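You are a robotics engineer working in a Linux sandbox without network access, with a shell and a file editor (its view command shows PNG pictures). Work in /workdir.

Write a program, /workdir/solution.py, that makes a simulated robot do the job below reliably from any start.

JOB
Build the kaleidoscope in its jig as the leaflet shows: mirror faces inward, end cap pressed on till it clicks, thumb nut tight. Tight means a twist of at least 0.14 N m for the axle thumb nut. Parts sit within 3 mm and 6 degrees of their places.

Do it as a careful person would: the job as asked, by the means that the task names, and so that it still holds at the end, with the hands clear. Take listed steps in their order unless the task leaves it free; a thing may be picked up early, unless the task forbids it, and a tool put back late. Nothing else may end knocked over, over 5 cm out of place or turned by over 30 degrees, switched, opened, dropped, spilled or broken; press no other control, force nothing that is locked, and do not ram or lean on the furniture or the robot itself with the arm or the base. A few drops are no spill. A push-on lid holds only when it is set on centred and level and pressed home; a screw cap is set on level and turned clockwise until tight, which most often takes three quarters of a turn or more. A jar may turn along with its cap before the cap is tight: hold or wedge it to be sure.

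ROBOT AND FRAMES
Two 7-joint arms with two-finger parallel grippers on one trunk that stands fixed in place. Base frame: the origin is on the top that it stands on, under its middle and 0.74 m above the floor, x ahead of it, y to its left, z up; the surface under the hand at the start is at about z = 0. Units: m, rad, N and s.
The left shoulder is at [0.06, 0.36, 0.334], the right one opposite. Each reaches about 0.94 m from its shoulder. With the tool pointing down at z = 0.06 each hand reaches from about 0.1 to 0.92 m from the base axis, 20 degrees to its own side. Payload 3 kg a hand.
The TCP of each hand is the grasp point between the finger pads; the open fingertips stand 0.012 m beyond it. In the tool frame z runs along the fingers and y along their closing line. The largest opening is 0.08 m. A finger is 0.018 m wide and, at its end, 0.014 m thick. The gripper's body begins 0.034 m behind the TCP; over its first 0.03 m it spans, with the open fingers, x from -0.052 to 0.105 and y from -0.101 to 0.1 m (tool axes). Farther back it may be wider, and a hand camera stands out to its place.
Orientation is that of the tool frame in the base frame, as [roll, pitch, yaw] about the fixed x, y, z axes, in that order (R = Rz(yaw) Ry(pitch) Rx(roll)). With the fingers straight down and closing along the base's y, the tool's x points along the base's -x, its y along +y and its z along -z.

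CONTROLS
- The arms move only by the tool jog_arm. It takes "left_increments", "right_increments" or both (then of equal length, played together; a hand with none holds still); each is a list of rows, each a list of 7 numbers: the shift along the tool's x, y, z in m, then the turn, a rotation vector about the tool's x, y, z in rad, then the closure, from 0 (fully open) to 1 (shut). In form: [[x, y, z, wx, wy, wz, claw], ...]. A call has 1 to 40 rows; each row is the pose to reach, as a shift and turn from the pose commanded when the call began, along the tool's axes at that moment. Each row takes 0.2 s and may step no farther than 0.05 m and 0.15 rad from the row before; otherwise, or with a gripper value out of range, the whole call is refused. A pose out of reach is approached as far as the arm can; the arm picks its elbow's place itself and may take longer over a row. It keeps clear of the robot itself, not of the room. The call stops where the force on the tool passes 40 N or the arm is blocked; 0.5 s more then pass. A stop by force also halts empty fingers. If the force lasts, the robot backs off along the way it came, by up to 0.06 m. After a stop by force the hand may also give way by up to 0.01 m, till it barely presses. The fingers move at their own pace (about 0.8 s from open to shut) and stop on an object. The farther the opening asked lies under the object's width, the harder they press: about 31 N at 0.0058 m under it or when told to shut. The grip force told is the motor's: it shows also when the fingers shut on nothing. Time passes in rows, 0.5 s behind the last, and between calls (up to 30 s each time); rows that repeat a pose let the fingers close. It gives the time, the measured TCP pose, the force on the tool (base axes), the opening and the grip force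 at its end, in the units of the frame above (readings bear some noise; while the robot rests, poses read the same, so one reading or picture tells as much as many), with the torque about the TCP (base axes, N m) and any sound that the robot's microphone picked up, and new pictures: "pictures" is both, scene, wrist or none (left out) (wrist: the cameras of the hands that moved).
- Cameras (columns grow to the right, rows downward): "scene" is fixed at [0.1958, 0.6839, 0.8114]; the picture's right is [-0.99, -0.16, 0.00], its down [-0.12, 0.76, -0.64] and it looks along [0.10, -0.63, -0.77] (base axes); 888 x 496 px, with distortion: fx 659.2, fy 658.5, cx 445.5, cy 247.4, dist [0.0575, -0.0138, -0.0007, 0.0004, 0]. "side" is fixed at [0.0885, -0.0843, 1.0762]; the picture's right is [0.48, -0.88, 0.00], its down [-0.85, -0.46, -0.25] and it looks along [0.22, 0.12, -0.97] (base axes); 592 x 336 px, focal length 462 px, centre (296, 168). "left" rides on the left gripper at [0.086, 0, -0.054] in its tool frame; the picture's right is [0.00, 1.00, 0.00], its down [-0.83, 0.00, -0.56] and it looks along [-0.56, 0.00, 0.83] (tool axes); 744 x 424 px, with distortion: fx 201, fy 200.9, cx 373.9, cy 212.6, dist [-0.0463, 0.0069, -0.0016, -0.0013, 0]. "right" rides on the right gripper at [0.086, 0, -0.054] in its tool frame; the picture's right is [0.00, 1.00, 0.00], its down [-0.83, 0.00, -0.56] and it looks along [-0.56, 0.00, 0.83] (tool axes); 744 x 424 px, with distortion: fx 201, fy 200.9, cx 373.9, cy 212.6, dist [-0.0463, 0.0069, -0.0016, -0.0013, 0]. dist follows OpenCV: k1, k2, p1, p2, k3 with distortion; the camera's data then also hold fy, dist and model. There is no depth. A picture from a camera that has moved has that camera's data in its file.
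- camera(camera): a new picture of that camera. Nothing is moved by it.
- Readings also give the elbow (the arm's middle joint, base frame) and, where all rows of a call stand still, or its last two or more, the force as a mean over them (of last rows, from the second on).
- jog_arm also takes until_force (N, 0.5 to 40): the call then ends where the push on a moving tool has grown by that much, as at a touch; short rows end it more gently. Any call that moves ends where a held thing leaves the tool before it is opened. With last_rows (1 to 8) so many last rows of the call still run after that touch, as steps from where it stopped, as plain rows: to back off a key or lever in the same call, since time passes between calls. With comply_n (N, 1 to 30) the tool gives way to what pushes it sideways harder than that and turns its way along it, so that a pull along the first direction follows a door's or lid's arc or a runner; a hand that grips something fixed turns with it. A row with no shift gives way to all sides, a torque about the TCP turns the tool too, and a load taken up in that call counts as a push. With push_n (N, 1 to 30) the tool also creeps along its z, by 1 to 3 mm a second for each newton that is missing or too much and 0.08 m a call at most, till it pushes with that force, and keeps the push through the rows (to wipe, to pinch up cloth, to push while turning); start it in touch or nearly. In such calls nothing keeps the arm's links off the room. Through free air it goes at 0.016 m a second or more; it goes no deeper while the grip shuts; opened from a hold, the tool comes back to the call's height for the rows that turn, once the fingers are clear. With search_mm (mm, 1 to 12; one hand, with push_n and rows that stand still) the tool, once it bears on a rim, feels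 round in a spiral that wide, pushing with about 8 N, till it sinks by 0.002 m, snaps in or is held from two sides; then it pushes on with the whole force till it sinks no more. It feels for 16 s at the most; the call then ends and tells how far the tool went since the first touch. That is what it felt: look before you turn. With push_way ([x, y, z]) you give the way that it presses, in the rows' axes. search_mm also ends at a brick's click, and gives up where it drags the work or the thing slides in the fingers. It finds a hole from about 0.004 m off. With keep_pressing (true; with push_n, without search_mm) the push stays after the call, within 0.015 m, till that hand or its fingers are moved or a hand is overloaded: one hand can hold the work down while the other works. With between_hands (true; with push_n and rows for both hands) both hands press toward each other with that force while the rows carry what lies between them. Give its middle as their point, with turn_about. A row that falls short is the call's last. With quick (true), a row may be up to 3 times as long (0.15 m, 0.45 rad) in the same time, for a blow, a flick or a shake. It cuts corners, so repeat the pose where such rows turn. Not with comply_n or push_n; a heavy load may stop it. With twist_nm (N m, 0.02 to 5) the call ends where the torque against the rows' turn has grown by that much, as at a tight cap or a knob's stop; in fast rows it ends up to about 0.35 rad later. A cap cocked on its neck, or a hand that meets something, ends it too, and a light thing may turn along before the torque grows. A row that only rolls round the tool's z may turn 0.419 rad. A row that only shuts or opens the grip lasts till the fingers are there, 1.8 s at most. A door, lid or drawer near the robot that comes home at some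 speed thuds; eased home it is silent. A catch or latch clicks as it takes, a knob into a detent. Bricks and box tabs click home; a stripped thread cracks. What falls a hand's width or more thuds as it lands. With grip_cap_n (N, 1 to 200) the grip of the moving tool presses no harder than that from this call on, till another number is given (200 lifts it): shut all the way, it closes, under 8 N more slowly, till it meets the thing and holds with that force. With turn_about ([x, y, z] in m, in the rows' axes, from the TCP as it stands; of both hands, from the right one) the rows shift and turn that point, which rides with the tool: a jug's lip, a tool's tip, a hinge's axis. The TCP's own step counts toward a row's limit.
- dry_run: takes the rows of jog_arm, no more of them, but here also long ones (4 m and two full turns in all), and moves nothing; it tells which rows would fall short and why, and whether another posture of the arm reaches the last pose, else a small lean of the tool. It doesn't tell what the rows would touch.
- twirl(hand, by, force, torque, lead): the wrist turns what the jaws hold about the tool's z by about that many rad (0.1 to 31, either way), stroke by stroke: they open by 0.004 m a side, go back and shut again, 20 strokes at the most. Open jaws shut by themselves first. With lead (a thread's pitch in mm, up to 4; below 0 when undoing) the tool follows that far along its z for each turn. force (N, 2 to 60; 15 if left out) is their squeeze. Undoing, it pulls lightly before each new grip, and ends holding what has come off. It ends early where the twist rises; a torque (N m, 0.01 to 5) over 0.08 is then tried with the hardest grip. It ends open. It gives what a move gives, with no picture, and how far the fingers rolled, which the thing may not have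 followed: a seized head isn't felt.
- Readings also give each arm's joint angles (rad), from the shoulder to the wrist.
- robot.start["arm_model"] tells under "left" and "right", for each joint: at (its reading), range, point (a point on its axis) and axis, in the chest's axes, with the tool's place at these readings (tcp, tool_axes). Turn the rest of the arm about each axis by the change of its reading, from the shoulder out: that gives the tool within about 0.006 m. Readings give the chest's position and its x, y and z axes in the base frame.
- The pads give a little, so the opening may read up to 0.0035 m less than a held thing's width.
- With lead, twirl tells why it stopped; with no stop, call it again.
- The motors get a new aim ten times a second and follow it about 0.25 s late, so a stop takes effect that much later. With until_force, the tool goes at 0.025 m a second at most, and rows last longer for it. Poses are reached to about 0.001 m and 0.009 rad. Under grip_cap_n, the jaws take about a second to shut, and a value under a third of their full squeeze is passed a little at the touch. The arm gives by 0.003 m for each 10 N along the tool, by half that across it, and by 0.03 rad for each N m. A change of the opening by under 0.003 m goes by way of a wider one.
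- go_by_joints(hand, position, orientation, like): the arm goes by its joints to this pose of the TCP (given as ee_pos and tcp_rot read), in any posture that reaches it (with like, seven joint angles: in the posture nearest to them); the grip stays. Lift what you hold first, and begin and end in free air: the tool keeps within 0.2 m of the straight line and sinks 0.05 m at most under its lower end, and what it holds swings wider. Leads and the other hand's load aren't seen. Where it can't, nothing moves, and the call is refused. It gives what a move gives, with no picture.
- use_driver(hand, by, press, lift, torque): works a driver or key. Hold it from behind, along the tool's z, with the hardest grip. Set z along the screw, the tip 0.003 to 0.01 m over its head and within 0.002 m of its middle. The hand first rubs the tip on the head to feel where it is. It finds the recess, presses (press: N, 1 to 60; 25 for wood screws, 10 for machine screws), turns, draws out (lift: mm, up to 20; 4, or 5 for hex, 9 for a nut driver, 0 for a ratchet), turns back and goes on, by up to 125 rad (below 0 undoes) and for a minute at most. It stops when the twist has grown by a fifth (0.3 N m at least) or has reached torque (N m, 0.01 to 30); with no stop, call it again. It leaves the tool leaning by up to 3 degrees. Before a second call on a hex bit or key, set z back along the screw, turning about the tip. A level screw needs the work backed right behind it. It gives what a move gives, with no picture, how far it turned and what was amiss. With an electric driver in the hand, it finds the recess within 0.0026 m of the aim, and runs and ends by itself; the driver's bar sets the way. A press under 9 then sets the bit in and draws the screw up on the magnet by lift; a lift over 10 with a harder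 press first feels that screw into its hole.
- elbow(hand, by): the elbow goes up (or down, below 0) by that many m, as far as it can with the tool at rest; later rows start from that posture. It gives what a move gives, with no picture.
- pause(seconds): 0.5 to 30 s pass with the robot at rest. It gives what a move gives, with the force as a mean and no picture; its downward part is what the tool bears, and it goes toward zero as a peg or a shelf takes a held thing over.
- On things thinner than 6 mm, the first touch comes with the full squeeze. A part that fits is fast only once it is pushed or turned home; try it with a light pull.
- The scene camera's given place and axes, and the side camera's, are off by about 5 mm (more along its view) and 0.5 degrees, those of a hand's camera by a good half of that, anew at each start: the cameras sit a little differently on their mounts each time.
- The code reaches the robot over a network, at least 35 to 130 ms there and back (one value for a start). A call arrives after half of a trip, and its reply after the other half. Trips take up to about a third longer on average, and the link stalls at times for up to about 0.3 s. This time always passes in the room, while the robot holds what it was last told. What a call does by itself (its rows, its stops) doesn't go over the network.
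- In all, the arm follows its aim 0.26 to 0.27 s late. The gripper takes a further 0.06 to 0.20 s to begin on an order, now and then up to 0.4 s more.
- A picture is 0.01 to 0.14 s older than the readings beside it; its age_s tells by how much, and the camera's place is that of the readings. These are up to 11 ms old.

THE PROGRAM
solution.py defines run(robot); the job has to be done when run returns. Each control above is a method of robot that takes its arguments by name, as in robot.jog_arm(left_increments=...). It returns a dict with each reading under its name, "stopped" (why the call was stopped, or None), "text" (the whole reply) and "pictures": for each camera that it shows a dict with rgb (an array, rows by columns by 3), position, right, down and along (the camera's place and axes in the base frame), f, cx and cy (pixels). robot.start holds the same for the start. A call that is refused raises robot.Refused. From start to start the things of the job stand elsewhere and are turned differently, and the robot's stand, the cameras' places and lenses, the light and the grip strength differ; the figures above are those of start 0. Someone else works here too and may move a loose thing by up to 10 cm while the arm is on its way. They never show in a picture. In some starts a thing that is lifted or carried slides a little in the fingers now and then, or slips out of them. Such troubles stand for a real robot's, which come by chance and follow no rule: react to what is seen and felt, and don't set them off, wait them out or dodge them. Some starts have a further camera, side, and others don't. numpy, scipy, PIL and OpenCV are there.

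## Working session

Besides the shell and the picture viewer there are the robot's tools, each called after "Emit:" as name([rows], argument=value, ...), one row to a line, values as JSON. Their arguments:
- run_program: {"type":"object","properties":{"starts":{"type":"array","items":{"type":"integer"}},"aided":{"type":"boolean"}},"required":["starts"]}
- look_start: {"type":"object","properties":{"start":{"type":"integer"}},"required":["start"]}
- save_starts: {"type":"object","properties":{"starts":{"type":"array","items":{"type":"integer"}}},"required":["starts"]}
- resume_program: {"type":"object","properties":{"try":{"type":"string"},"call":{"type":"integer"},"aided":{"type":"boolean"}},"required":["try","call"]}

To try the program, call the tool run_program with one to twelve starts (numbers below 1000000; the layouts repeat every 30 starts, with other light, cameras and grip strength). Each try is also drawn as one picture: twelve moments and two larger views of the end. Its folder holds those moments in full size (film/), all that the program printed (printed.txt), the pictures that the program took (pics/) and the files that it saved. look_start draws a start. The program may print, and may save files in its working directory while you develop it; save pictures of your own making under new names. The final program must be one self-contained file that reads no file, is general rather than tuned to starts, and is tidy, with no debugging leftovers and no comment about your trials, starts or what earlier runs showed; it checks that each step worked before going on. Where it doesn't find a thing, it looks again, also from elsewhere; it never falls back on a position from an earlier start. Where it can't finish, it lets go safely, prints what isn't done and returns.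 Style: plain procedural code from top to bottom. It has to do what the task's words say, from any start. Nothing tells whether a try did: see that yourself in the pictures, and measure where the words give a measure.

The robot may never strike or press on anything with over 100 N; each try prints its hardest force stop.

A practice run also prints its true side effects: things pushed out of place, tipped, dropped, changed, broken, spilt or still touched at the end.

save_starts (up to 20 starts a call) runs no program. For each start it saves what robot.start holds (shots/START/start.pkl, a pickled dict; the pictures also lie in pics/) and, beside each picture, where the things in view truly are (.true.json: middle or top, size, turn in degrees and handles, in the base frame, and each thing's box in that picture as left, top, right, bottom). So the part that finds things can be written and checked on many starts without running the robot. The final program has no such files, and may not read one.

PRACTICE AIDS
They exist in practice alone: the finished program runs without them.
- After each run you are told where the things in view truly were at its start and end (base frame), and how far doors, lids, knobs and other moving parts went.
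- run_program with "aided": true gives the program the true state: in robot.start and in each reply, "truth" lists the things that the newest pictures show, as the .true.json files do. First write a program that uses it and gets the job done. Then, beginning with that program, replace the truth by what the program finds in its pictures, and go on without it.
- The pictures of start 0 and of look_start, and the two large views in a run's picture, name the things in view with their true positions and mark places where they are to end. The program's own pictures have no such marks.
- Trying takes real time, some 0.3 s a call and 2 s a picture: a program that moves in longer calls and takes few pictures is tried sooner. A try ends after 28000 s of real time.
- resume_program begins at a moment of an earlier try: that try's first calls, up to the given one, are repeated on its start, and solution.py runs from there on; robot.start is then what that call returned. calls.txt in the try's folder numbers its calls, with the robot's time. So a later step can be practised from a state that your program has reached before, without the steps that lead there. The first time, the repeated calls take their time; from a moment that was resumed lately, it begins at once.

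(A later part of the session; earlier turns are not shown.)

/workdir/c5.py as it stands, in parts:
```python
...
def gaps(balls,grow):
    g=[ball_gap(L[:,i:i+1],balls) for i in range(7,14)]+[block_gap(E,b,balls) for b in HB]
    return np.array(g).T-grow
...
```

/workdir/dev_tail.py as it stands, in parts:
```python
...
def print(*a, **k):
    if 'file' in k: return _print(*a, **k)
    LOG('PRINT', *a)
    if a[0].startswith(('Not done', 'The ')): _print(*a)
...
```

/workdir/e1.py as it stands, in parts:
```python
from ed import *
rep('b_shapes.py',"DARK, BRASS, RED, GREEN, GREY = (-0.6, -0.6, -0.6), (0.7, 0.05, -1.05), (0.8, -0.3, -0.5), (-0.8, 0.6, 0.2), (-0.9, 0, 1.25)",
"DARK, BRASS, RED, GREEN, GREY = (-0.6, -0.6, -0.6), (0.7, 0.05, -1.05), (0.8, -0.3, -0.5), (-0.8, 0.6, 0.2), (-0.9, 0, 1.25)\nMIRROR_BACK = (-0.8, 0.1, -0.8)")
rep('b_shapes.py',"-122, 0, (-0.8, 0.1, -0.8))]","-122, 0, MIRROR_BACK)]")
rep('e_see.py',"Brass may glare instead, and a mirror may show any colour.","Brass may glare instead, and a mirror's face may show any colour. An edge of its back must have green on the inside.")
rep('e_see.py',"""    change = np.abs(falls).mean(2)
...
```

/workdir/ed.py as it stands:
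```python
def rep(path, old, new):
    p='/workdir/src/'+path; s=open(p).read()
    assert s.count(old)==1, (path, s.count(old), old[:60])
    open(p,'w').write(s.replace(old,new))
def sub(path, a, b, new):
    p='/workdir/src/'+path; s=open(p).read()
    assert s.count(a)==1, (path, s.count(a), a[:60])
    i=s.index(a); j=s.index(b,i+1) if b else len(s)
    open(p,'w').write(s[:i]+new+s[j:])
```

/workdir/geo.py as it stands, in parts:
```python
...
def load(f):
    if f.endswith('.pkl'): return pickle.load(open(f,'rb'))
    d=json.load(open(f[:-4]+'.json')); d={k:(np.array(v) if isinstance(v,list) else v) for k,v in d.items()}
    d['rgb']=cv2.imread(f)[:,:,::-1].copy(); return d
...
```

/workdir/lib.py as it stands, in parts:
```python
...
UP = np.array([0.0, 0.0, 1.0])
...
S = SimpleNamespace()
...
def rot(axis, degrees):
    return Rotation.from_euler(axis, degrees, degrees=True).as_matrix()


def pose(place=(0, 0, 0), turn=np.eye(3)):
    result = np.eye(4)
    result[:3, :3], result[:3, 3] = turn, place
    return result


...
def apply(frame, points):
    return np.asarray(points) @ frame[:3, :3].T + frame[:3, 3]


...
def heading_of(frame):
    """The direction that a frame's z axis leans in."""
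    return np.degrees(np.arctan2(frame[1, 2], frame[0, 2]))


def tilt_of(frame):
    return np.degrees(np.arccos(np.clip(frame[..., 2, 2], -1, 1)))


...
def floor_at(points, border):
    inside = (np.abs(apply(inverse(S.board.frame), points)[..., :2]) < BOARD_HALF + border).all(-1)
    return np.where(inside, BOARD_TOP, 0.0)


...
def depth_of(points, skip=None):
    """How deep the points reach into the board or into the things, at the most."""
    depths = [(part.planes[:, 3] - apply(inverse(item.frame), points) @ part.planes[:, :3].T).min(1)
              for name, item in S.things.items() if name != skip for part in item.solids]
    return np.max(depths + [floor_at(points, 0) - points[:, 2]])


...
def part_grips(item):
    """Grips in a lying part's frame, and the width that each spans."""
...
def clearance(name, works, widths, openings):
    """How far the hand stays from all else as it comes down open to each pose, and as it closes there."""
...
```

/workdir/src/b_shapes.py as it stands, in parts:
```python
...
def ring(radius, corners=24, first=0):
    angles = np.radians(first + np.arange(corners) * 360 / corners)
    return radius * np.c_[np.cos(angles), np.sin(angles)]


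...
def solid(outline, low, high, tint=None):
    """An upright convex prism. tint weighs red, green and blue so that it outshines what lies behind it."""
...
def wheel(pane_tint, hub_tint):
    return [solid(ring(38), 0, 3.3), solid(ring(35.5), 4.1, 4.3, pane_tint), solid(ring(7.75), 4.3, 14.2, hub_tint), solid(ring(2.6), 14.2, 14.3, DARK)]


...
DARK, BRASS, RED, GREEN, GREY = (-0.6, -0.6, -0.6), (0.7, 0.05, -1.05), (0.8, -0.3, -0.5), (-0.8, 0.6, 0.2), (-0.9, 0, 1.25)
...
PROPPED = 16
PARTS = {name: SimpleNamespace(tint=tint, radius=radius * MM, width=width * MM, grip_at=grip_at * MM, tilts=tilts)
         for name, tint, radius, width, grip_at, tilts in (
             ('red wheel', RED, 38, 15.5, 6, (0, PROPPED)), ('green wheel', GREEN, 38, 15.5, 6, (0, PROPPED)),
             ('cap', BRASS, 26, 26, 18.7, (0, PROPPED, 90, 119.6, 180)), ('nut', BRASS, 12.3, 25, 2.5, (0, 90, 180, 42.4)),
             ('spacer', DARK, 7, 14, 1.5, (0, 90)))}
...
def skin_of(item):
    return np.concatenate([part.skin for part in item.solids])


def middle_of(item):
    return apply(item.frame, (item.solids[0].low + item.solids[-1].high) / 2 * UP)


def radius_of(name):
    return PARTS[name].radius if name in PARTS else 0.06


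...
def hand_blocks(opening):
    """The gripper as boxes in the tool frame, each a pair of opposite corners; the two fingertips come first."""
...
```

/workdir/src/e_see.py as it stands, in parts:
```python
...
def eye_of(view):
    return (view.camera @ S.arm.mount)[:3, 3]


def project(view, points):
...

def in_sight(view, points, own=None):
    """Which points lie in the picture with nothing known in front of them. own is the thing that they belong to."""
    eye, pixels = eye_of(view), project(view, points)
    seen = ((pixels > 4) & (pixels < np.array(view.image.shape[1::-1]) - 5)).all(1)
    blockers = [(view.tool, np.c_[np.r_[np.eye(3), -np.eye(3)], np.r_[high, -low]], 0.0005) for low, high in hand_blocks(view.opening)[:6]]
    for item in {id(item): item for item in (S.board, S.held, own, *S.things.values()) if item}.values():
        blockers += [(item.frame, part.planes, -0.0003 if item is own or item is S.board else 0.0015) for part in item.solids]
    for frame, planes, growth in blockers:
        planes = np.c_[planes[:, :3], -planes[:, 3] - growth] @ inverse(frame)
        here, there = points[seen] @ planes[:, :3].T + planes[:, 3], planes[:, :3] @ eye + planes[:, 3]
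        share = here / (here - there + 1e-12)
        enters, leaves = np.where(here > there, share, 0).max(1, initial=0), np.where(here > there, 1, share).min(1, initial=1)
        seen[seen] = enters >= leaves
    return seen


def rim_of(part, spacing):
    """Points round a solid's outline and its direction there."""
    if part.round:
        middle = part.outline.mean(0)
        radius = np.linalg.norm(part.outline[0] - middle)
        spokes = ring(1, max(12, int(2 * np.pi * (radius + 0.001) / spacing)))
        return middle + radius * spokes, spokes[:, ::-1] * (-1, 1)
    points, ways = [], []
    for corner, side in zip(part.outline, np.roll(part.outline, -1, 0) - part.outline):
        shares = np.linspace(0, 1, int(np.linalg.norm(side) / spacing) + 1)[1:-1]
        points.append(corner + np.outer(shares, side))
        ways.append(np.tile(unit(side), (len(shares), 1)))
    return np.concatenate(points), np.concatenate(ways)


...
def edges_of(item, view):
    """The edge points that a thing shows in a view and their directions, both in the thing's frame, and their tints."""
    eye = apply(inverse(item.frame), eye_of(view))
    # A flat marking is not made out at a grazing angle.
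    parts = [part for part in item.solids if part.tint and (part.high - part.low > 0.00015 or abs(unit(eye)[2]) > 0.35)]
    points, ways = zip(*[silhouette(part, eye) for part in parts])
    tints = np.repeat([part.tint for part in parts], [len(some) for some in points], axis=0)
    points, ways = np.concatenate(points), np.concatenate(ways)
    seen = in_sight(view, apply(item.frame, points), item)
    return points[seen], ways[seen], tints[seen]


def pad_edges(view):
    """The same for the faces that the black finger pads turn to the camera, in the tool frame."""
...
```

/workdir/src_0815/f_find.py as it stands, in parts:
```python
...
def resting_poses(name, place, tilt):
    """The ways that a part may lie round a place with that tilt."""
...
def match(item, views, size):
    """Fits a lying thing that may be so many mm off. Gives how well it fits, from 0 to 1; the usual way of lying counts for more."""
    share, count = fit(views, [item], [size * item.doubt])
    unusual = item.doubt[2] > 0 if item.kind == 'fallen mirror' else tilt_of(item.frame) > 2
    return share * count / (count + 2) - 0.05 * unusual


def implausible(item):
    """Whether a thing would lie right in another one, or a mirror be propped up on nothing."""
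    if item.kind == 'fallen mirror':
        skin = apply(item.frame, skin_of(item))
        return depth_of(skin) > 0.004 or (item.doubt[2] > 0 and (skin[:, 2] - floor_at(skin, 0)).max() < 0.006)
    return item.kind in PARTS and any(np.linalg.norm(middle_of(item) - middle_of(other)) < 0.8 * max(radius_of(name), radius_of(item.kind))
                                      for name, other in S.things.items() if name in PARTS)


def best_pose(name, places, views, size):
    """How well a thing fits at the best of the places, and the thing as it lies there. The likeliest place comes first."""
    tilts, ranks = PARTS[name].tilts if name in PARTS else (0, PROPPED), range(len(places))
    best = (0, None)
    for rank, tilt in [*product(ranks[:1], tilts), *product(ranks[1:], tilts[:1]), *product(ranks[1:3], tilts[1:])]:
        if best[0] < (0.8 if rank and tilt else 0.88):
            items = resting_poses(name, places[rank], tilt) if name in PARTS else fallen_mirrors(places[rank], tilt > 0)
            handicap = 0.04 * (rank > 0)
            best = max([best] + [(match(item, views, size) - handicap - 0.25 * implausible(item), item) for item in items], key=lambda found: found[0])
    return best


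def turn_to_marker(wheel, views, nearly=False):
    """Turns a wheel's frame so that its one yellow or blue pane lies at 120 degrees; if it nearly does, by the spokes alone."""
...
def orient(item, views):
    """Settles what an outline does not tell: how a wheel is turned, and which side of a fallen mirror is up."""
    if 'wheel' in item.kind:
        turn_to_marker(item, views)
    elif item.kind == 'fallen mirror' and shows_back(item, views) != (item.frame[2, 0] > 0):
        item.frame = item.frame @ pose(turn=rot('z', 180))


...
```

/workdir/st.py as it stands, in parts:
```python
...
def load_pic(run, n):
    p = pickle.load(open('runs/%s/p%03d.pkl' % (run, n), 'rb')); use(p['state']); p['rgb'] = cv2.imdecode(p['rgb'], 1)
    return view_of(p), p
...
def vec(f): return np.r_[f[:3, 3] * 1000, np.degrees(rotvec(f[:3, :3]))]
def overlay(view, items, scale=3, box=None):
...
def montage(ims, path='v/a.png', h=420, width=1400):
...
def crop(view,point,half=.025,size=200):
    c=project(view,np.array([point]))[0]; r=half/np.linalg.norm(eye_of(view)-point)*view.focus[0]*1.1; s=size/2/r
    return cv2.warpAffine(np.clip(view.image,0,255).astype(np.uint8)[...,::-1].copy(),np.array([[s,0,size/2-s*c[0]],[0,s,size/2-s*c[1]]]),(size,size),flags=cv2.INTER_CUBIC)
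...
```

View /workdir/v/a.png

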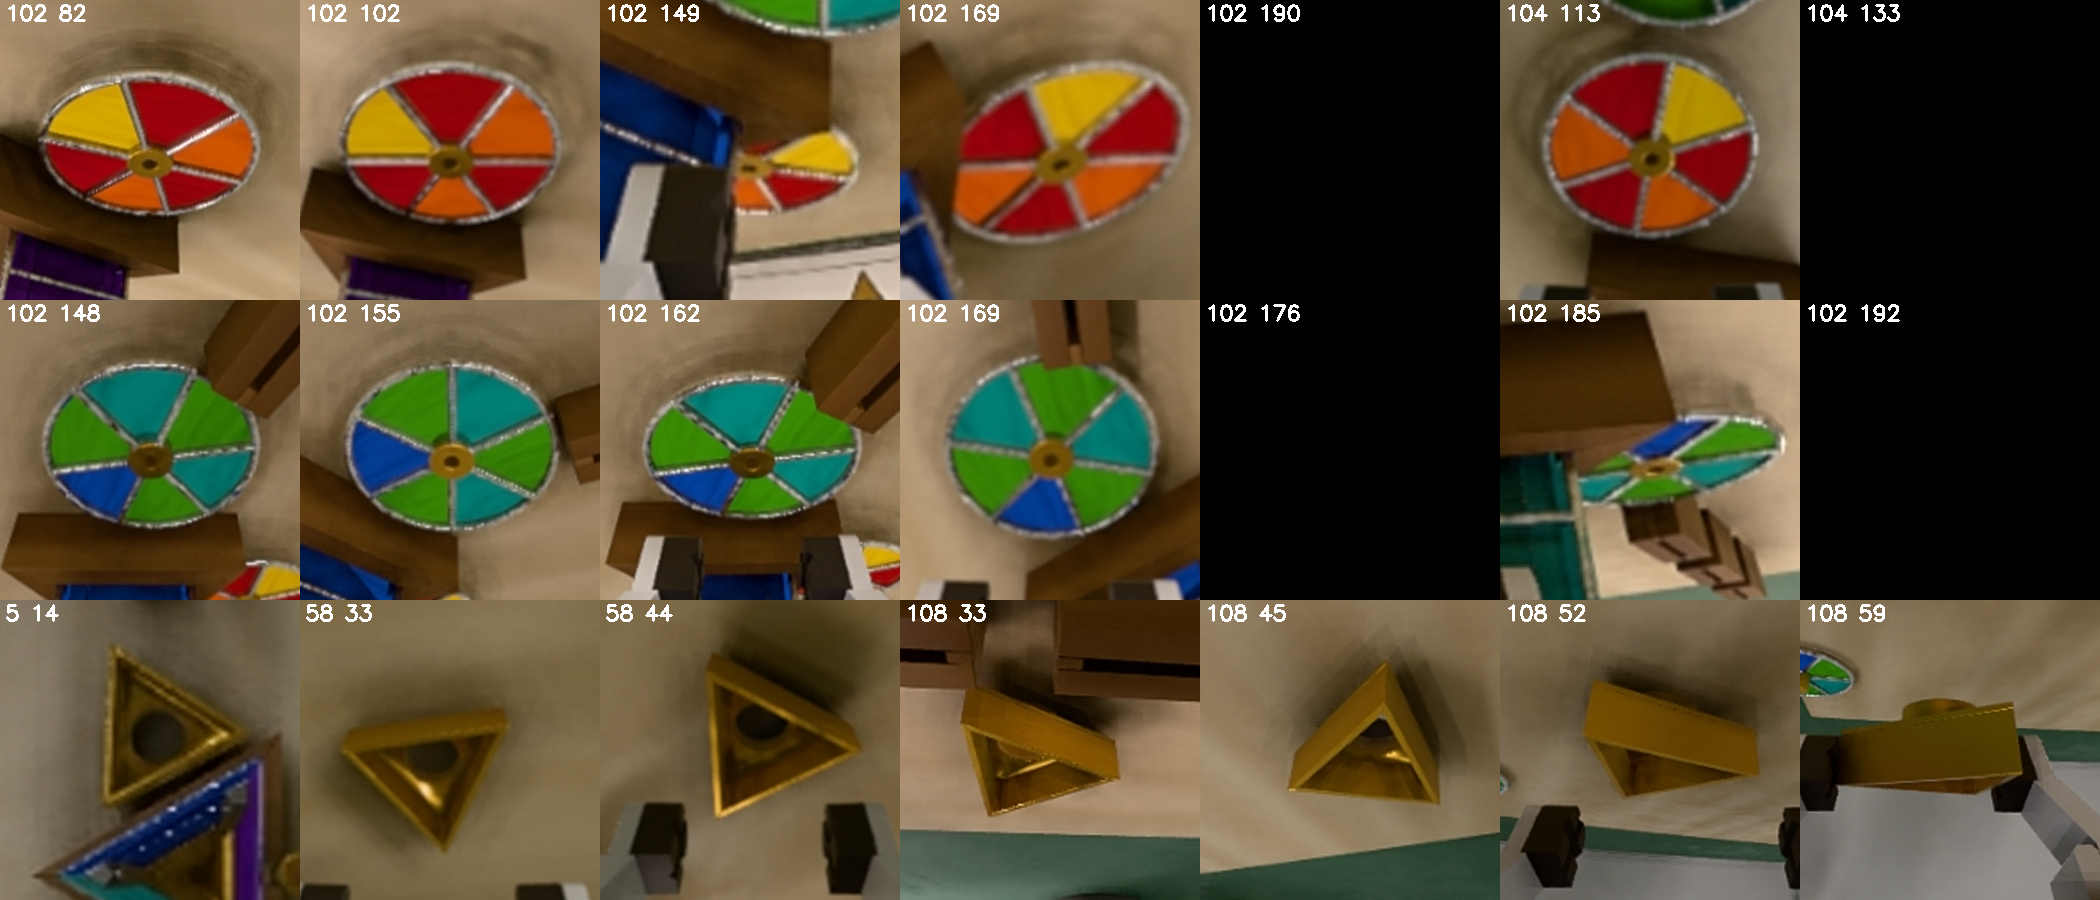

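```bash
cd /workdir && cat > e2.py <<'E'
from ed import *
rep('b_shapes.py',"""    return [solid(ring(38), 0, 3.3), solid(ring(35.5), 4.1, 4.3, pane_tint), solid(ring(7.75), 4.3, 14.2, hub_tint), solid(ring(2.6), 14.2, 14.3, DARK)]""",
"""    return [solid(ring(38), 0, 3.3), solid(ring(35.5), -0.1, 0, pane_tint), solid(ring(2.6), -0.1, 0, DARK),
            solid(ring(35.5), 4.1, 4.3, pane_tint), solid(ring(7.75), 4.3, 14.2, hub_tint), solid(ring(2.6), 14.2, 14.3, DARK)]""")
rep('b_shapes.py',"('red wheel', RED, 38, 15.5, 6, (0, PROPPED)), ('green wheel', GREEN, 38, 15.5, 6, (0, PROPPED)),","('red wheel', RED, 38, 15.5, 6, (0, PROPPED, 180)), ('green wheel', GREEN, 38, 15.5, 6, (0, PROPPED, 180)),")
sub('e_see.py','def in_sight(','def rim_of(','''def pierce(points, ends, planes):
    """Which of the lines from the points to the ends pass through the convex solid that the planes bound."""
    here, there = points @ planes[:, :3].T - planes[:, 3], ends @ planes[:, :3].T - planes[:, 3]
    share = here / (here - there + 1e-12)
    return np.where(here > there, share, 0).max(1, initial=0) < np.where(here > there, 1, share).min(1, initial=1)


def in_sight(view, points, own=None):
    """Which points lie in the picture with nothing known in front of them. own is the thing that they belong to."""
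    eye, pixels = eye_of(view), project(view, points)
    seen = ((pixels > 4) & (pixels < np.array(view.image.shape[1::-1]) - 5)).all(1)
    blockers = [(view.tool, np.c_[np.r_[np.eye(3), -np.eye(3)], np.r_[high, -low]], 0.0005) for low, high in hand_blocks(view.opening)[:6]]
    for item in {id(item): item for item in (S.board, S.held, own, *S.things.values()) if item}.values():
        blockers += [(item.frame, part.planes, -0.0003 if item is own or item is S.board else 0.0015) for part in item.solids]
    for frame, planes, growth in blockers:
        normals = planes[:, :3] @ frame[:3, :3].T
        seen[seen] = ~pierce(points[seen], eye, np.c_[normals, planes[:, 3] + growth + normals @ frame[:3, 3]])
    return seen


''')
rep('e_see.py',"""    seen = in_sight(view, apply(item.frame, points), item)
    return points[seen]""","""    seen = in_sight(view, apply(item.frame, points), item)
    # Nor is an edge in front of its own colour.
    for part in parts:
        seen &= ~((tints == part.tint).all(1) & pierce(points, 2 * points - eye, part.planes - (0, 0, 0, 0.0005)))
    return points[seen]""")
rep('f_find.py',"    if 'wheel' in item.kind:\n        turn_to_marker(item, views)","    if 'wheel' in item.kind and tilt_of(item.frame) < 90:\n        turn_to_marker(item, views)")
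E
python e2.py && ./build.sh && cat > u1.py <<'E'
# two-view close looks of lying parts: which tilt wins
from st import *
import re,glob,sys
from multiprocessing import Pool
def collect():
    out=[]
    for f in sorted(glob.glob('runs/0[345]*/log.txt')):
        run=f[5:-8]
        if run[:3]<'036': continue
        for m in re.finditer(r'PIC (\d+)[^\n]*\n    fit ([a-z ]+) [^\n]*\n(?:[^\n]*go_[^\n]*\n)+[^\n]*PIC (\d+)[^\n]*\n(?:[^\n]*go_[^\n]*\n)+    fit [^\n]*\n    best_pose',open(f).read()):
            name=m.group(2)
            if name not in PARTS: continue
            v,p=load_pic(run,int(m.group(1)))
            ts=[t for t in p['truth'] or [] if name.split()[0] in t['name']]
            if ts and np.linalg.norm(ts[0]['centre']-middle_of(S.things[name]))<.02: out.append((run,int(m.group(1)),int(m.group(3)),name,ts[0]))
    pickle.dump(out,open('u1.pkl','wb'))
if not __import__('os').path.exists('u1.pkl'): collect()
D=pickle.load(open('u1.pkl','rb'))
def one(o):
    run,a,b,name,t=o
    v2,_=load_pic(run,b); v1,_=load_pic(run,a); item=S.things.pop(name); res={}
    for tilt in PARTS[name].tilts:
        its=resting_poses(name,pose(middle_of(item),rot('z',heading_of(item.frame))),tilt)
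        res[tilt]=max(match(i,[v1,v2],2) for i in its)
    return res
if __name__=='__main__':
    D=[o for i,o in enumerate(D) if o[3].split()[-1] in sys.argv[1:] and (o[4]['tilt']>5 and i%2==0 or i%4==0 or o[3]=='nut')]
    with Pool(2) as P: R=P.map(one,D)
    for o,r in sorted(zip(D,R),key=lambda x:(x[0][3],x[0][4]['tilt'])): print(o[0][:3],o[0][9:],o[1],o[3],'truth',o[4]['tilt'],' '.join('%d:%.2f'%kv for kv in r.items()),'' if abs(max(r,key=r.get)-o[4]['tilt'])<12 else 'WRONG')
E
time python u1.py nut wheel
```

```text
multiprocessing.pool.RemoteTraceback: 
"""
Traceback (most recent call last):
  File "/workdir/u1.py", line 24, in one
    res[tilt]=max(match(i,[v1,v2],2) for i in its)
              ~~~^^^^^^^^^^^^^^^^^^^^^^^^^^^^^^^^^
ValueError: max() iterable argument is empty
"""

The above exception was the direct cause of the following exception:

Traceback (most recent call last):
  File "/workdir/u1.py", line 28, in <module>
    with Pool(2) as P: R=P.map(one,D)
                         ~~~~~^^^^^^^
ValueError: max() iterable argument is empty

real	0m30.350s
user	0m55.100s
sys	0m0.451s
```

```bash
cd /workdir && sed -i 's/max(match(i,\[v1,v2\],2) for i in its)/max([0]+[match(i,[v1,v2],2) for i in its])/' u1.py && time python u1.py nut wheel | awk '{printf "%s | ", $0; if (NR%2==0) print ""}'
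```

```text
050 102 143 green wheel truth 0 0:0.95 16:0.94 180:0.27  | 050 103 102 green wheel truth 0 0:0.91 16:0.93 180:0.29 WRONG | 
050 104 86 green wheel truth 0 0:0.90 16:0.90 180:0.23  | 050 109 109 green wheel truth 0 0:0.94 16:0.94 180:0.26 WRONG | 
050 112 153 green wheel truth 0 0:0.97 16:0.77 180:0.42  | 050 102 151 green wheel truth 180 0:0.48 16:0.76 180:0.82  | 
050 102 157 green wheel truth 180 0:0.42 16:0.75 180:0.83  | 050 102 163 green wheel truth 180 0:0.44 16:0.77 180:0.78  | 
046 45 56 nut truth 0 0:0.98 90:0.51 180:0.48 42:0.76  | 047 15 40 nut truth 0 0:0.97 90:0.49 180:0.48 42:0.65  | 
050 100 150 nut truth 0 0:0.98 90:0.49 180:0.52 42:0.68  | 050 101 79 nut truth 0 0:0.95 90:0.52 180:0.47 42:0.68  | 
050 101 83 nut truth 0 0:0.98 90:0.53 180:0.43 42:0.71  | 050 102 175 nut truth 0 0:0.95 90:0.53 180:0.47 42:0.69  | 
050 103 136 nut truth 0 0:0.93 90:0.56 180:0.53 42:0.67  | 050 103 140 nut truth 0 0:0.97 90:0.50 180:0.49 42:0.68  | 
050 104 175 nut truth 0 0:0.98 90:0.51 180:0.47 42:0.66  | 050 104 181 nut truth 0 0:0.98 90:0.51 180:0.46 42:0.69  | 
050 106 92 nut truth 0 0:0.96 90:0.55 180:0.47 42:0.69  | 050 106 98 nut truth 0 0:0.97 90:0.56 180:0.51 42:0.71  | 
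050 107 136 nut truth 0 0:0.97 90:0.52 180:0.50 42:0.69  | 050 108 92 nut truth 0 0:0.96 90:0.62 180:0.47 42:0.75  | 
050 108 172 nut truth 0 0:0.98 90:0.53 180:0.49 42:0.73  | 050 108 177 nut truth 0 0:0.97 90:0.47 180:0.50 42:0.74  | 
050 110 179 nut truth 0 0:0.95 90:0.53 180:0.47 42:0.68  | 050 111 50 nut truth 0 0:0.91 90:0.40 180:0.41 42:0.46  | 
050 111 55 nut truth 0 0:0.94 90:0.42 180:0.30 42:0.48  | 050 111 59 nut truth 0 0:0.95 90:0.45 180:0.27 42:0.51  | 
050 111 189 nut truth 0 0:0.96 90:0.55 180:0.44 42:0.73  | 050 112 163 nut truth 0 0:0.97 90:0.52 180:0.45 42:0.73  | 
050 112 167 nut truth 0 0:0.14 90:0.35 180:0.25 42:0.46 WRONG | 050 112 169 nut truth 0 0:0.98 90:0.52 180:0.48 42:0.70  | 
046 15 8 nut truth 90 0:0.47 90:0.77 180:0.38 42:0.43  | 046 45 10 nut truth 90 0:0.34 90:0.82 180:0.36 42:0.53  | 
046 45 13 nut truth 90 0:0.35 90:0.53 180:0.40 42:0.46  | 046 45 15 nut truth 90 0:0.50 90:0.80 180:0.43 42:0.56  | 
046 45 18 nut truth 90 0:0.36 90:0.50 180:0.29 42:0.46  | 046 45 20 nut truth 90 0:0.46 90:0.69 180:0.38 42:0.49  | 
046 45 23 nut truth 90 0:0.26 90:0.51 180:0.31 42:0.52 WRONG | 046 45 35 nut truth 90 0:0.45 90:0.94 180:0.26 42:0.61  | 
047 15 10 nut truth 90 0:0.52 90:0.75 180:0.42 42:0.54  | 047 15 13 nut truth 90 0:0.49 90:0.74 180:0.40 42:0.53  | 
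047 15 16 nut truth 90 0:0.48 90:0.77 180:0.38 42:0.43  | 047 15 20 nut truth 90 0:0.37 90:0.82 180:0.39 42:0.48  | 
047 15 23 nut truth 90 0:0.46 90:0.81 180:0.40 42:0.50  | 047 15 34 nut truth 90 0:0.44 90:0.93 180:0.26 42:0.56  | 
047 45 10 nut truth 90 0:0.29 90:0.30 180:0.23 42:0.34 WRONG | 050 100 155 nut truth 180 0:0.79 90:0.49 180:0.88 42:0.66  | 
050 100 161 nut truth 180 0:0.52 90:0.37 180:0.91 42:0.49  | 050 100 163 nut truth 180 0:0.41 90:0.29 180:0.92 42:0.29  | 
050 100 168 nut truth 180 0:0.57 90:0.46 180:0.93 42:0.52  | 050 100 170 nut truth 180 0:0.39 90:0.30 180:0.91 42:0.27  | 
050 100 174 nut truth 180 0:0.61 90:0.46 180:0.88 42:0.49  | 050 102 180 nut truth 180 0:0.43 90:0.29 180:0.89 42:0.31  | 
050 102 182 nut truth 180 0:0.40 90:0.34 180:0.89 42:0.30  | 050 102 188 nut truth 180 0:0.58 90:0.35 180:0.93 42:0.46  | 
050 102 190 nut truth 180 0:0.37 90:0.23 180:0.87 42:0.24  | 050 102 196 nut truth 180 0:0.59 90:0.45 180:0.93 42:0.47  | 
050 106 46 red wheel truth 0 0:0.97 16:0.86 180:0.22  | 050 107 50 red wheel truth 0 0:0.97 16:0.49 180:0.19  | 
050 109 76 red wheel truth 0 0:0.96 16:0.48 180:0.29  | 050 101 36 red wheel truth 23 0:0.00 16:0.93 180:0.00  | 
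050 102 92 red wheel truth 180 0:0.67 16:0.83 180:0.79 WRONG | 050 102 98 red wheel truth 180 0:0.48 16:0.82 180:0.79 WRONG | 
050 102 104 red wheel truth 180 0:0.55 16:0.80 180:0.77 WRONG | 050 104 106 red wheel truth 180 0:0.60 16:0.86 180:0.81 WRONG | 
050 104 112 red wheel truth 180 0:0.54 16:0.87 180:0.86 WRONG | 050 104 118 red wheel truth 180 0:0.59 16:0.87 180:0.84 WRONG | 
050 104 126 red wheel truth 180 0:0.81 16:0.89 180:0.85 WRONG | 
real	0m28.994s
user	0m56.432s
sys	0m0.464s
```

```bash
cd /workdir && cat > e3.py <<'E'
from ed import *
sub('f_find.py','def implausible(','def best_pose(','''def implausible(item):
    """Whether a thing would lie right in another one, or be propped up on nothing."""
    skin, propped = apply(item.frame, skin_of(item)), item.doubt[2] > 0
    if item.kind == 'fallen mirror':
        return depth_of(skin) > 0.004 or (propped and (skin[:, 2] - floor_at(skin, 0)).max() < 0.006)
    if propped and depth_of(skin - 0.004 * UP) < 0:
        return True
    return item.kind in PARTS and any(np.linalg.norm(middle_of(item) - middle_of(other)) < 0.8 * max(radius_of(name), radius_of(item.kind))
                                      for name, other in S.things.items() if name in PARTS)


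''')
E
python e3.py && ./build.sh && sed -i 's/\[match(i,\[v1,v2\],2) for i in its\]/[match(i,[v1,v2],2)-.25*implausible(i) for i in its]/' u1.py && python u1.py wheel cap | awk '{printf "%s | ", $0; if (NR%2==0) print ""}'; cat > t10.py <<'E'
from st import *
ims=[]
for run,n,name in (('050_start102',92,'red wheel'),('050_start104',112,'red wheel'),('050_start102',163,'green wheel')):
    v,p=load_pic(run,n); item=S.things.pop(name)
    i=resting_poses(name,pose(middle_of(item)),180)[0]; print(match(i,[v],2)); ims.append(overlay(v,[i],6))
montage(ims,h=600,width=2400)
E
python t10.py
```

```text
050 106 27 cap truth 0 0:0.98 16:0.98 90:0.23 119:0.30 180:0.30  | 050 110 39 cap truth 0 0:0.81 16:0.69 90:0.37 119:0.34 180:0.43  | 
050 112 34 cap truth 0 0:0.92 16:0.91 90:0.51 119:0.52 180:0.83  | 050 108 68 cap truth 119 0:0.32 16:0.34 90:0.32 119:0.83 180:0.23  | 
050 108 74 cap truth 119 0:0.33 16:0.33 90:0.33 119:0.83 180:0.16  | 050 108 80 cap truth 119 0:0.31 16:0.33 90:0.32 119:0.84 180:0.22  | 
050 108 86 cap truth 119 0:0.31 16:0.35 90:0.32 119:0.80 180:0.25  | 050 108 31 cap truth 180 0:0.32 16:0.75 90:0.38 119:0.47 180:0.90  | 
050 108 44 cap truth 180 0:0.46 16:0.59 90:0.22 119:0.35 180:0.94  | 050 108 56 cap truth 180 0:0.59 16:0.59 90:0.38 119:0.43 180:0.94  | 
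050 102 143 green wheel truth 0 0:0.95 16:0.94 180:0.27  | 050 103 102 green wheel truth 0 0:0.91 16:0.93 180:0.29 WRONG | 
050 104 86 green wheel truth 0 0:0.90 16:0.90 180:0.23  | 050 109 109 green wheel truth 0 0:0.94 16:0.94 180:0.26 WRONG | 
050 112 153 green wheel truth 0 0:0.97 16:0.77 180:0.42  | 050 102 151 green wheel truth 180 0:0.48 16:0.51 180:0.82  | 
050 102 157 green wheel truth 180 0:0.42 16:0.50 180:0.83  | 050 102 163 green wheel truth 180 0:0.44 16:0.52 180:0.78  | 
050 106 46 red wheel truth 0 0:0.97 16:0.86 180:0.22  | 050 107 50 red wheel truth 0 0:0.97 16:0.43 180:0.19  | 
050 109 76 red wheel truth 0 0:0.96 16:0.48 180:0.29  | 050 101 36 red wheel truth 23 0:0.00 16:0.93 180:0.00  | 
050 102 92 red wheel truth 180 0:0.67 16:0.83 180:0.79 WRONG | 050 102 98 red wheel truth 180 0:0.48 16:0.82 180:0.79 WRONG | 
050 102 104 red wheel truth 180 0:0.55 16:0.80 180:0.77 WRONG | 050 104 106 red wheel truth 180 0:0.60 16:0.61 180:0.81  | 
050 104 112 red wheel truth 180 0:0.54 16:0.62 180:0.86  | 050 104 118 red wheel truth 180 0:0.59 16:0.62 180:0.84  | 
050 104 126 red wheel truth 180 0:0.81 16:0.64 180:0.85  | 0.7992119542241604
0.8837990544482536
0.8192775112609694
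```

View /workdir/v/a.png

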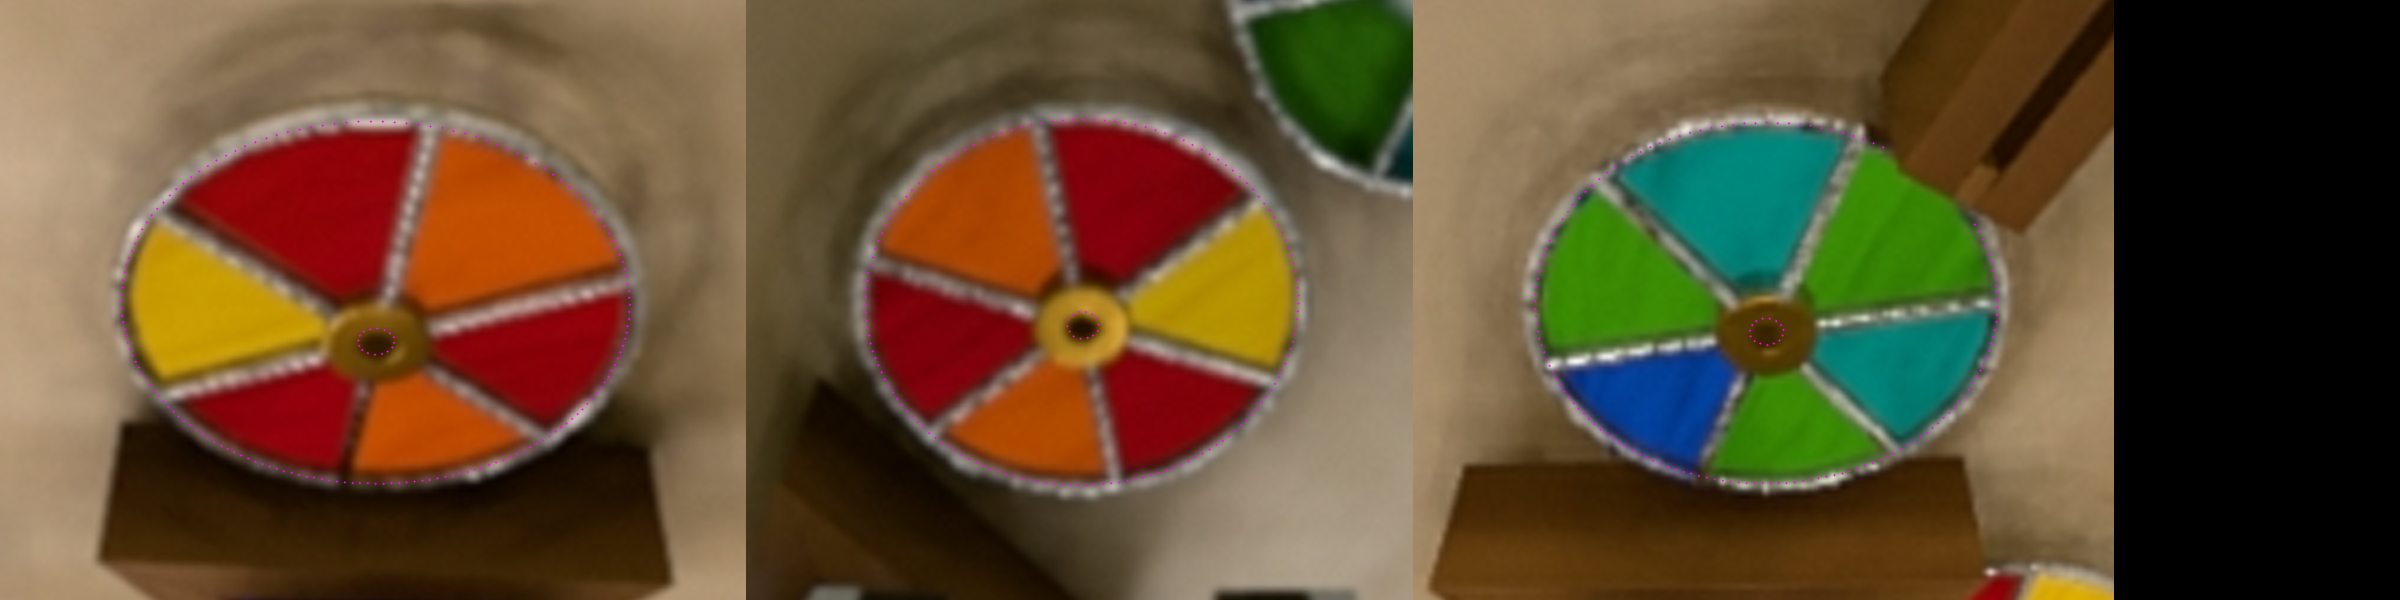

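```bash
cd /workdir && python - <<'E'
from ed import *
rep('f_find.py',"    if propped and depth_of(skin - 0.004 * UP) < 0:","    if propped and depth_of(skin - 0.004 * UP) < max(depth_of(skin), 0) + 0.0002:")
rep('b_shapes.py',"solid(ring(35.5), -0.1, 0, pane_tint)","solid(ring(34.8), -0.1, 0, pane_tint)")
E
./build.sh; python u1.py wheel | awk '{printf "%s | ", $0; if (NR%2==0) print ""}'; echo; ./lq.sh 050_start108 cap 1 400 150 | grep "PRINT\|^>\|find cap\|effort\|DROP" | head -60
```

```text
050 102 143 green wheel truth 0 0:0.95 16:0.94 180:0.35  | 050 103 102 green wheel truth 0 0:0.91 16:0.93 180:0.30 WRONG | 
050 104 86 green wheel truth 0 0:0.90 16:0.90 180:0.26  | 050 109 109 green wheel truth 0 0:0.94 16:0.94 180:0.36 WRONG | 
050 112 153 green wheel truth 0 0:0.97 16:0.77 180:0.37  | 050 102 151 green wheel truth 180 0:0.48 16:0.51 180:0.81  | 
050 102 157 green wheel truth 180 0:0.42 16:0.50 180:0.82  | 050 102 163 green wheel truth 180 0:0.44 16:0.52 180:0.77  | 
050 106 46 red wheel truth 0 0:0.97 16:0.86 180:0.21  | 050 107 50 red wheel truth 0 0:0.97 16:0.43 180:0.28  | 
050 109 76 red wheel truth 0 0:0.96 16:0.48 180:0.32  | 050 101 36 red wheel truth 23 0:0.00 16:0.93 180:0.00  | 
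050 102 92 red wheel truth 180 0:0.67 16:0.58 180:0.77  | 050 102 98 red wheel truth 180 0:0.48 16:0.57 180:0.77  | 
050 102 104 red wheel truth 180 0:0.55 16:0.55 180:0.77  | 050 104 106 red wheel truth 180 0:0.60 16:0.61 180:0.79  | 
050 104 112 red wheel truth 180 0:0.54 16:0.62 180:0.83  | 050 104 118 red wheel truth 180 0:0.59 16:0.62 180:0.82  | 
050 104 126 red wheel truth 180 0:0.81 16:0.64 180:0.84  | 
> pick cap
 effort cap grips_for right 1.46
 find cap True 0.97 8 (array([313.57, 95.79, 12. ]), 0)
PRINT cap: the cap does not lie as it did
> get_clear
> pick cap
 effort cap grips_for right 1.27
> carry_to_seat cap 0.09
DROP cap at [341.3 58.3 161.3]
PRINT cap: the part has slipped out of the fingers
> get_clear
> pick cap
> locate cap
 find cap False 0.47 2 
 find cap False 0.42 7 
 find cap True 0.77 8 (array([297.14, 85.92, 12. ]), 0)
 effort cap grips_for right 0.98
PRINT cap: the cap does not lie as it did
> get_clear
> pick cap
 effort cap grips_for right 16.01
 effort cap grips_for left 16.21
> put_down
 find cap True 0.92 4 (array([ 410.56, -324.71, 36.1 ]), 180)
> pick cap
 effort cap grips_for right 16.22
 effort cap grips_for left 16.06
> park
> put_down
 find cap True 0.92 5 (array([ 297.26, -222.33, 36.1 ]), 180)
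> pick cap
 effort cap grips_for left 16.17
 effort cap grips_for right 16.21
> put_down
 find cap True 0.89 5 (array([ 289.63, -231.96, 36.1 ]), 180)
> pick cap
 effort cap grips_for left 16.07
 effort cap grips_for right 16.22
> put_down
 find cap True 0.90 8 (array([ 288.25, -248.43, 36.1 ]), 180)
PRINT cap: no good grip on the cap was found
> get_clear
> pick cap
 effort cap grips_for left 16.09
 effort cap grips_for right 16.20
> put_down
 find cap True 0.92 7 (array([ 316.74, -249.66, 35.07]), 120)
> pick cap
 effort cap grips_for left inf
 effort cap grips_for right inf
> draw_out cap
 effort cap touches_for left 4.13
 effort cap touches_for right 4.48
 effort cap grips_for left inf
 effort cap grips_for right inf
> draw_out cap
 effort cap touches_for left 4.03
 effort cap touches_for right 4.48
 effort cap grips_for left inf
 effort cap grips_for right inf
```

```bash
cd /workdir && sed -i 's/solid(ring(34.8), -0.1/solid(ring(35.3), -0.1/' src/b_shapes.py && ./build.sh && cat > t11.py <<'E'
from st import *
v,p=load_pic('050_start108',68); it=S.things['cap']; print(vec(it.frame),tilt_of(it.frame),[t for t in p['truth'] if 'cap' in t['name']])
ims=[crop(v,middle_of(it),.04,400)]
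v2,_=load_pic('050_start108',69); ims.append(crop(v2,middle_of(it),.04,400)); v2,_=load_pic('050_start108',70); ims.append(crop(v2,middle_of(it),.04,400))
montage(ims,h=400,width=1200)
v,p=load_pic('050_start108',68); it=S.things['cap']
g,w=part_grips(it); gaps=clearance('cap',it.frame@g,w,w+.012)
for i in np.argsort(-gaps)[:12]: print(i//36,i%36*10,gaps[i]*1000,180-tilt_of(it.frame@g[i]),(it.frame@g[i])[2,3])
E
python t11.py
```

```text
[ 316.74 -249.66   35.07 -152.23    9.54   88.6 ] 119.6 [{'name': 'brass end cap', 'centre': [0.302, -0.248, 0.036], 'size': [0.058, 0.05, 0.024], 'yaw': 83.0, 'tilt': 119, 'foot_top_z': [0.009, 0.064]}]
5 0 1.856958378461066 29.599999999999994 0.025736374331781775
3 180 1.8569583784610626 29.599999999999994 0.025736374331781775
4 0 -2.9485433012031765 49.599999999999966 0.02371502776866583
3 170 -3.1841056894465924 31.097974121293447 0.025670326423163393
5 350 -3.1841056894465956 31.097974121293447 0.025670326423163393
5 10 -3.1841056894465956 31.097974121293447 0.025670326423163393
3 190 -3.184105689446599 31.097974121293447 0.025670326423163393
4 350 -6.4541753283566505 50.527562290261784 0.023652963036318794
4 10 -6.4541753283566505 50.527562290261784 0.023652963036318794
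5 340 -7.88706543242091 35.20863960572075 0.02547418952958977
5 20 -7.887065432420914 35.20863960572075 0.02547418952958977
3 200 -7.887065432420914 35.20863960572075 0.02547418952958977
```

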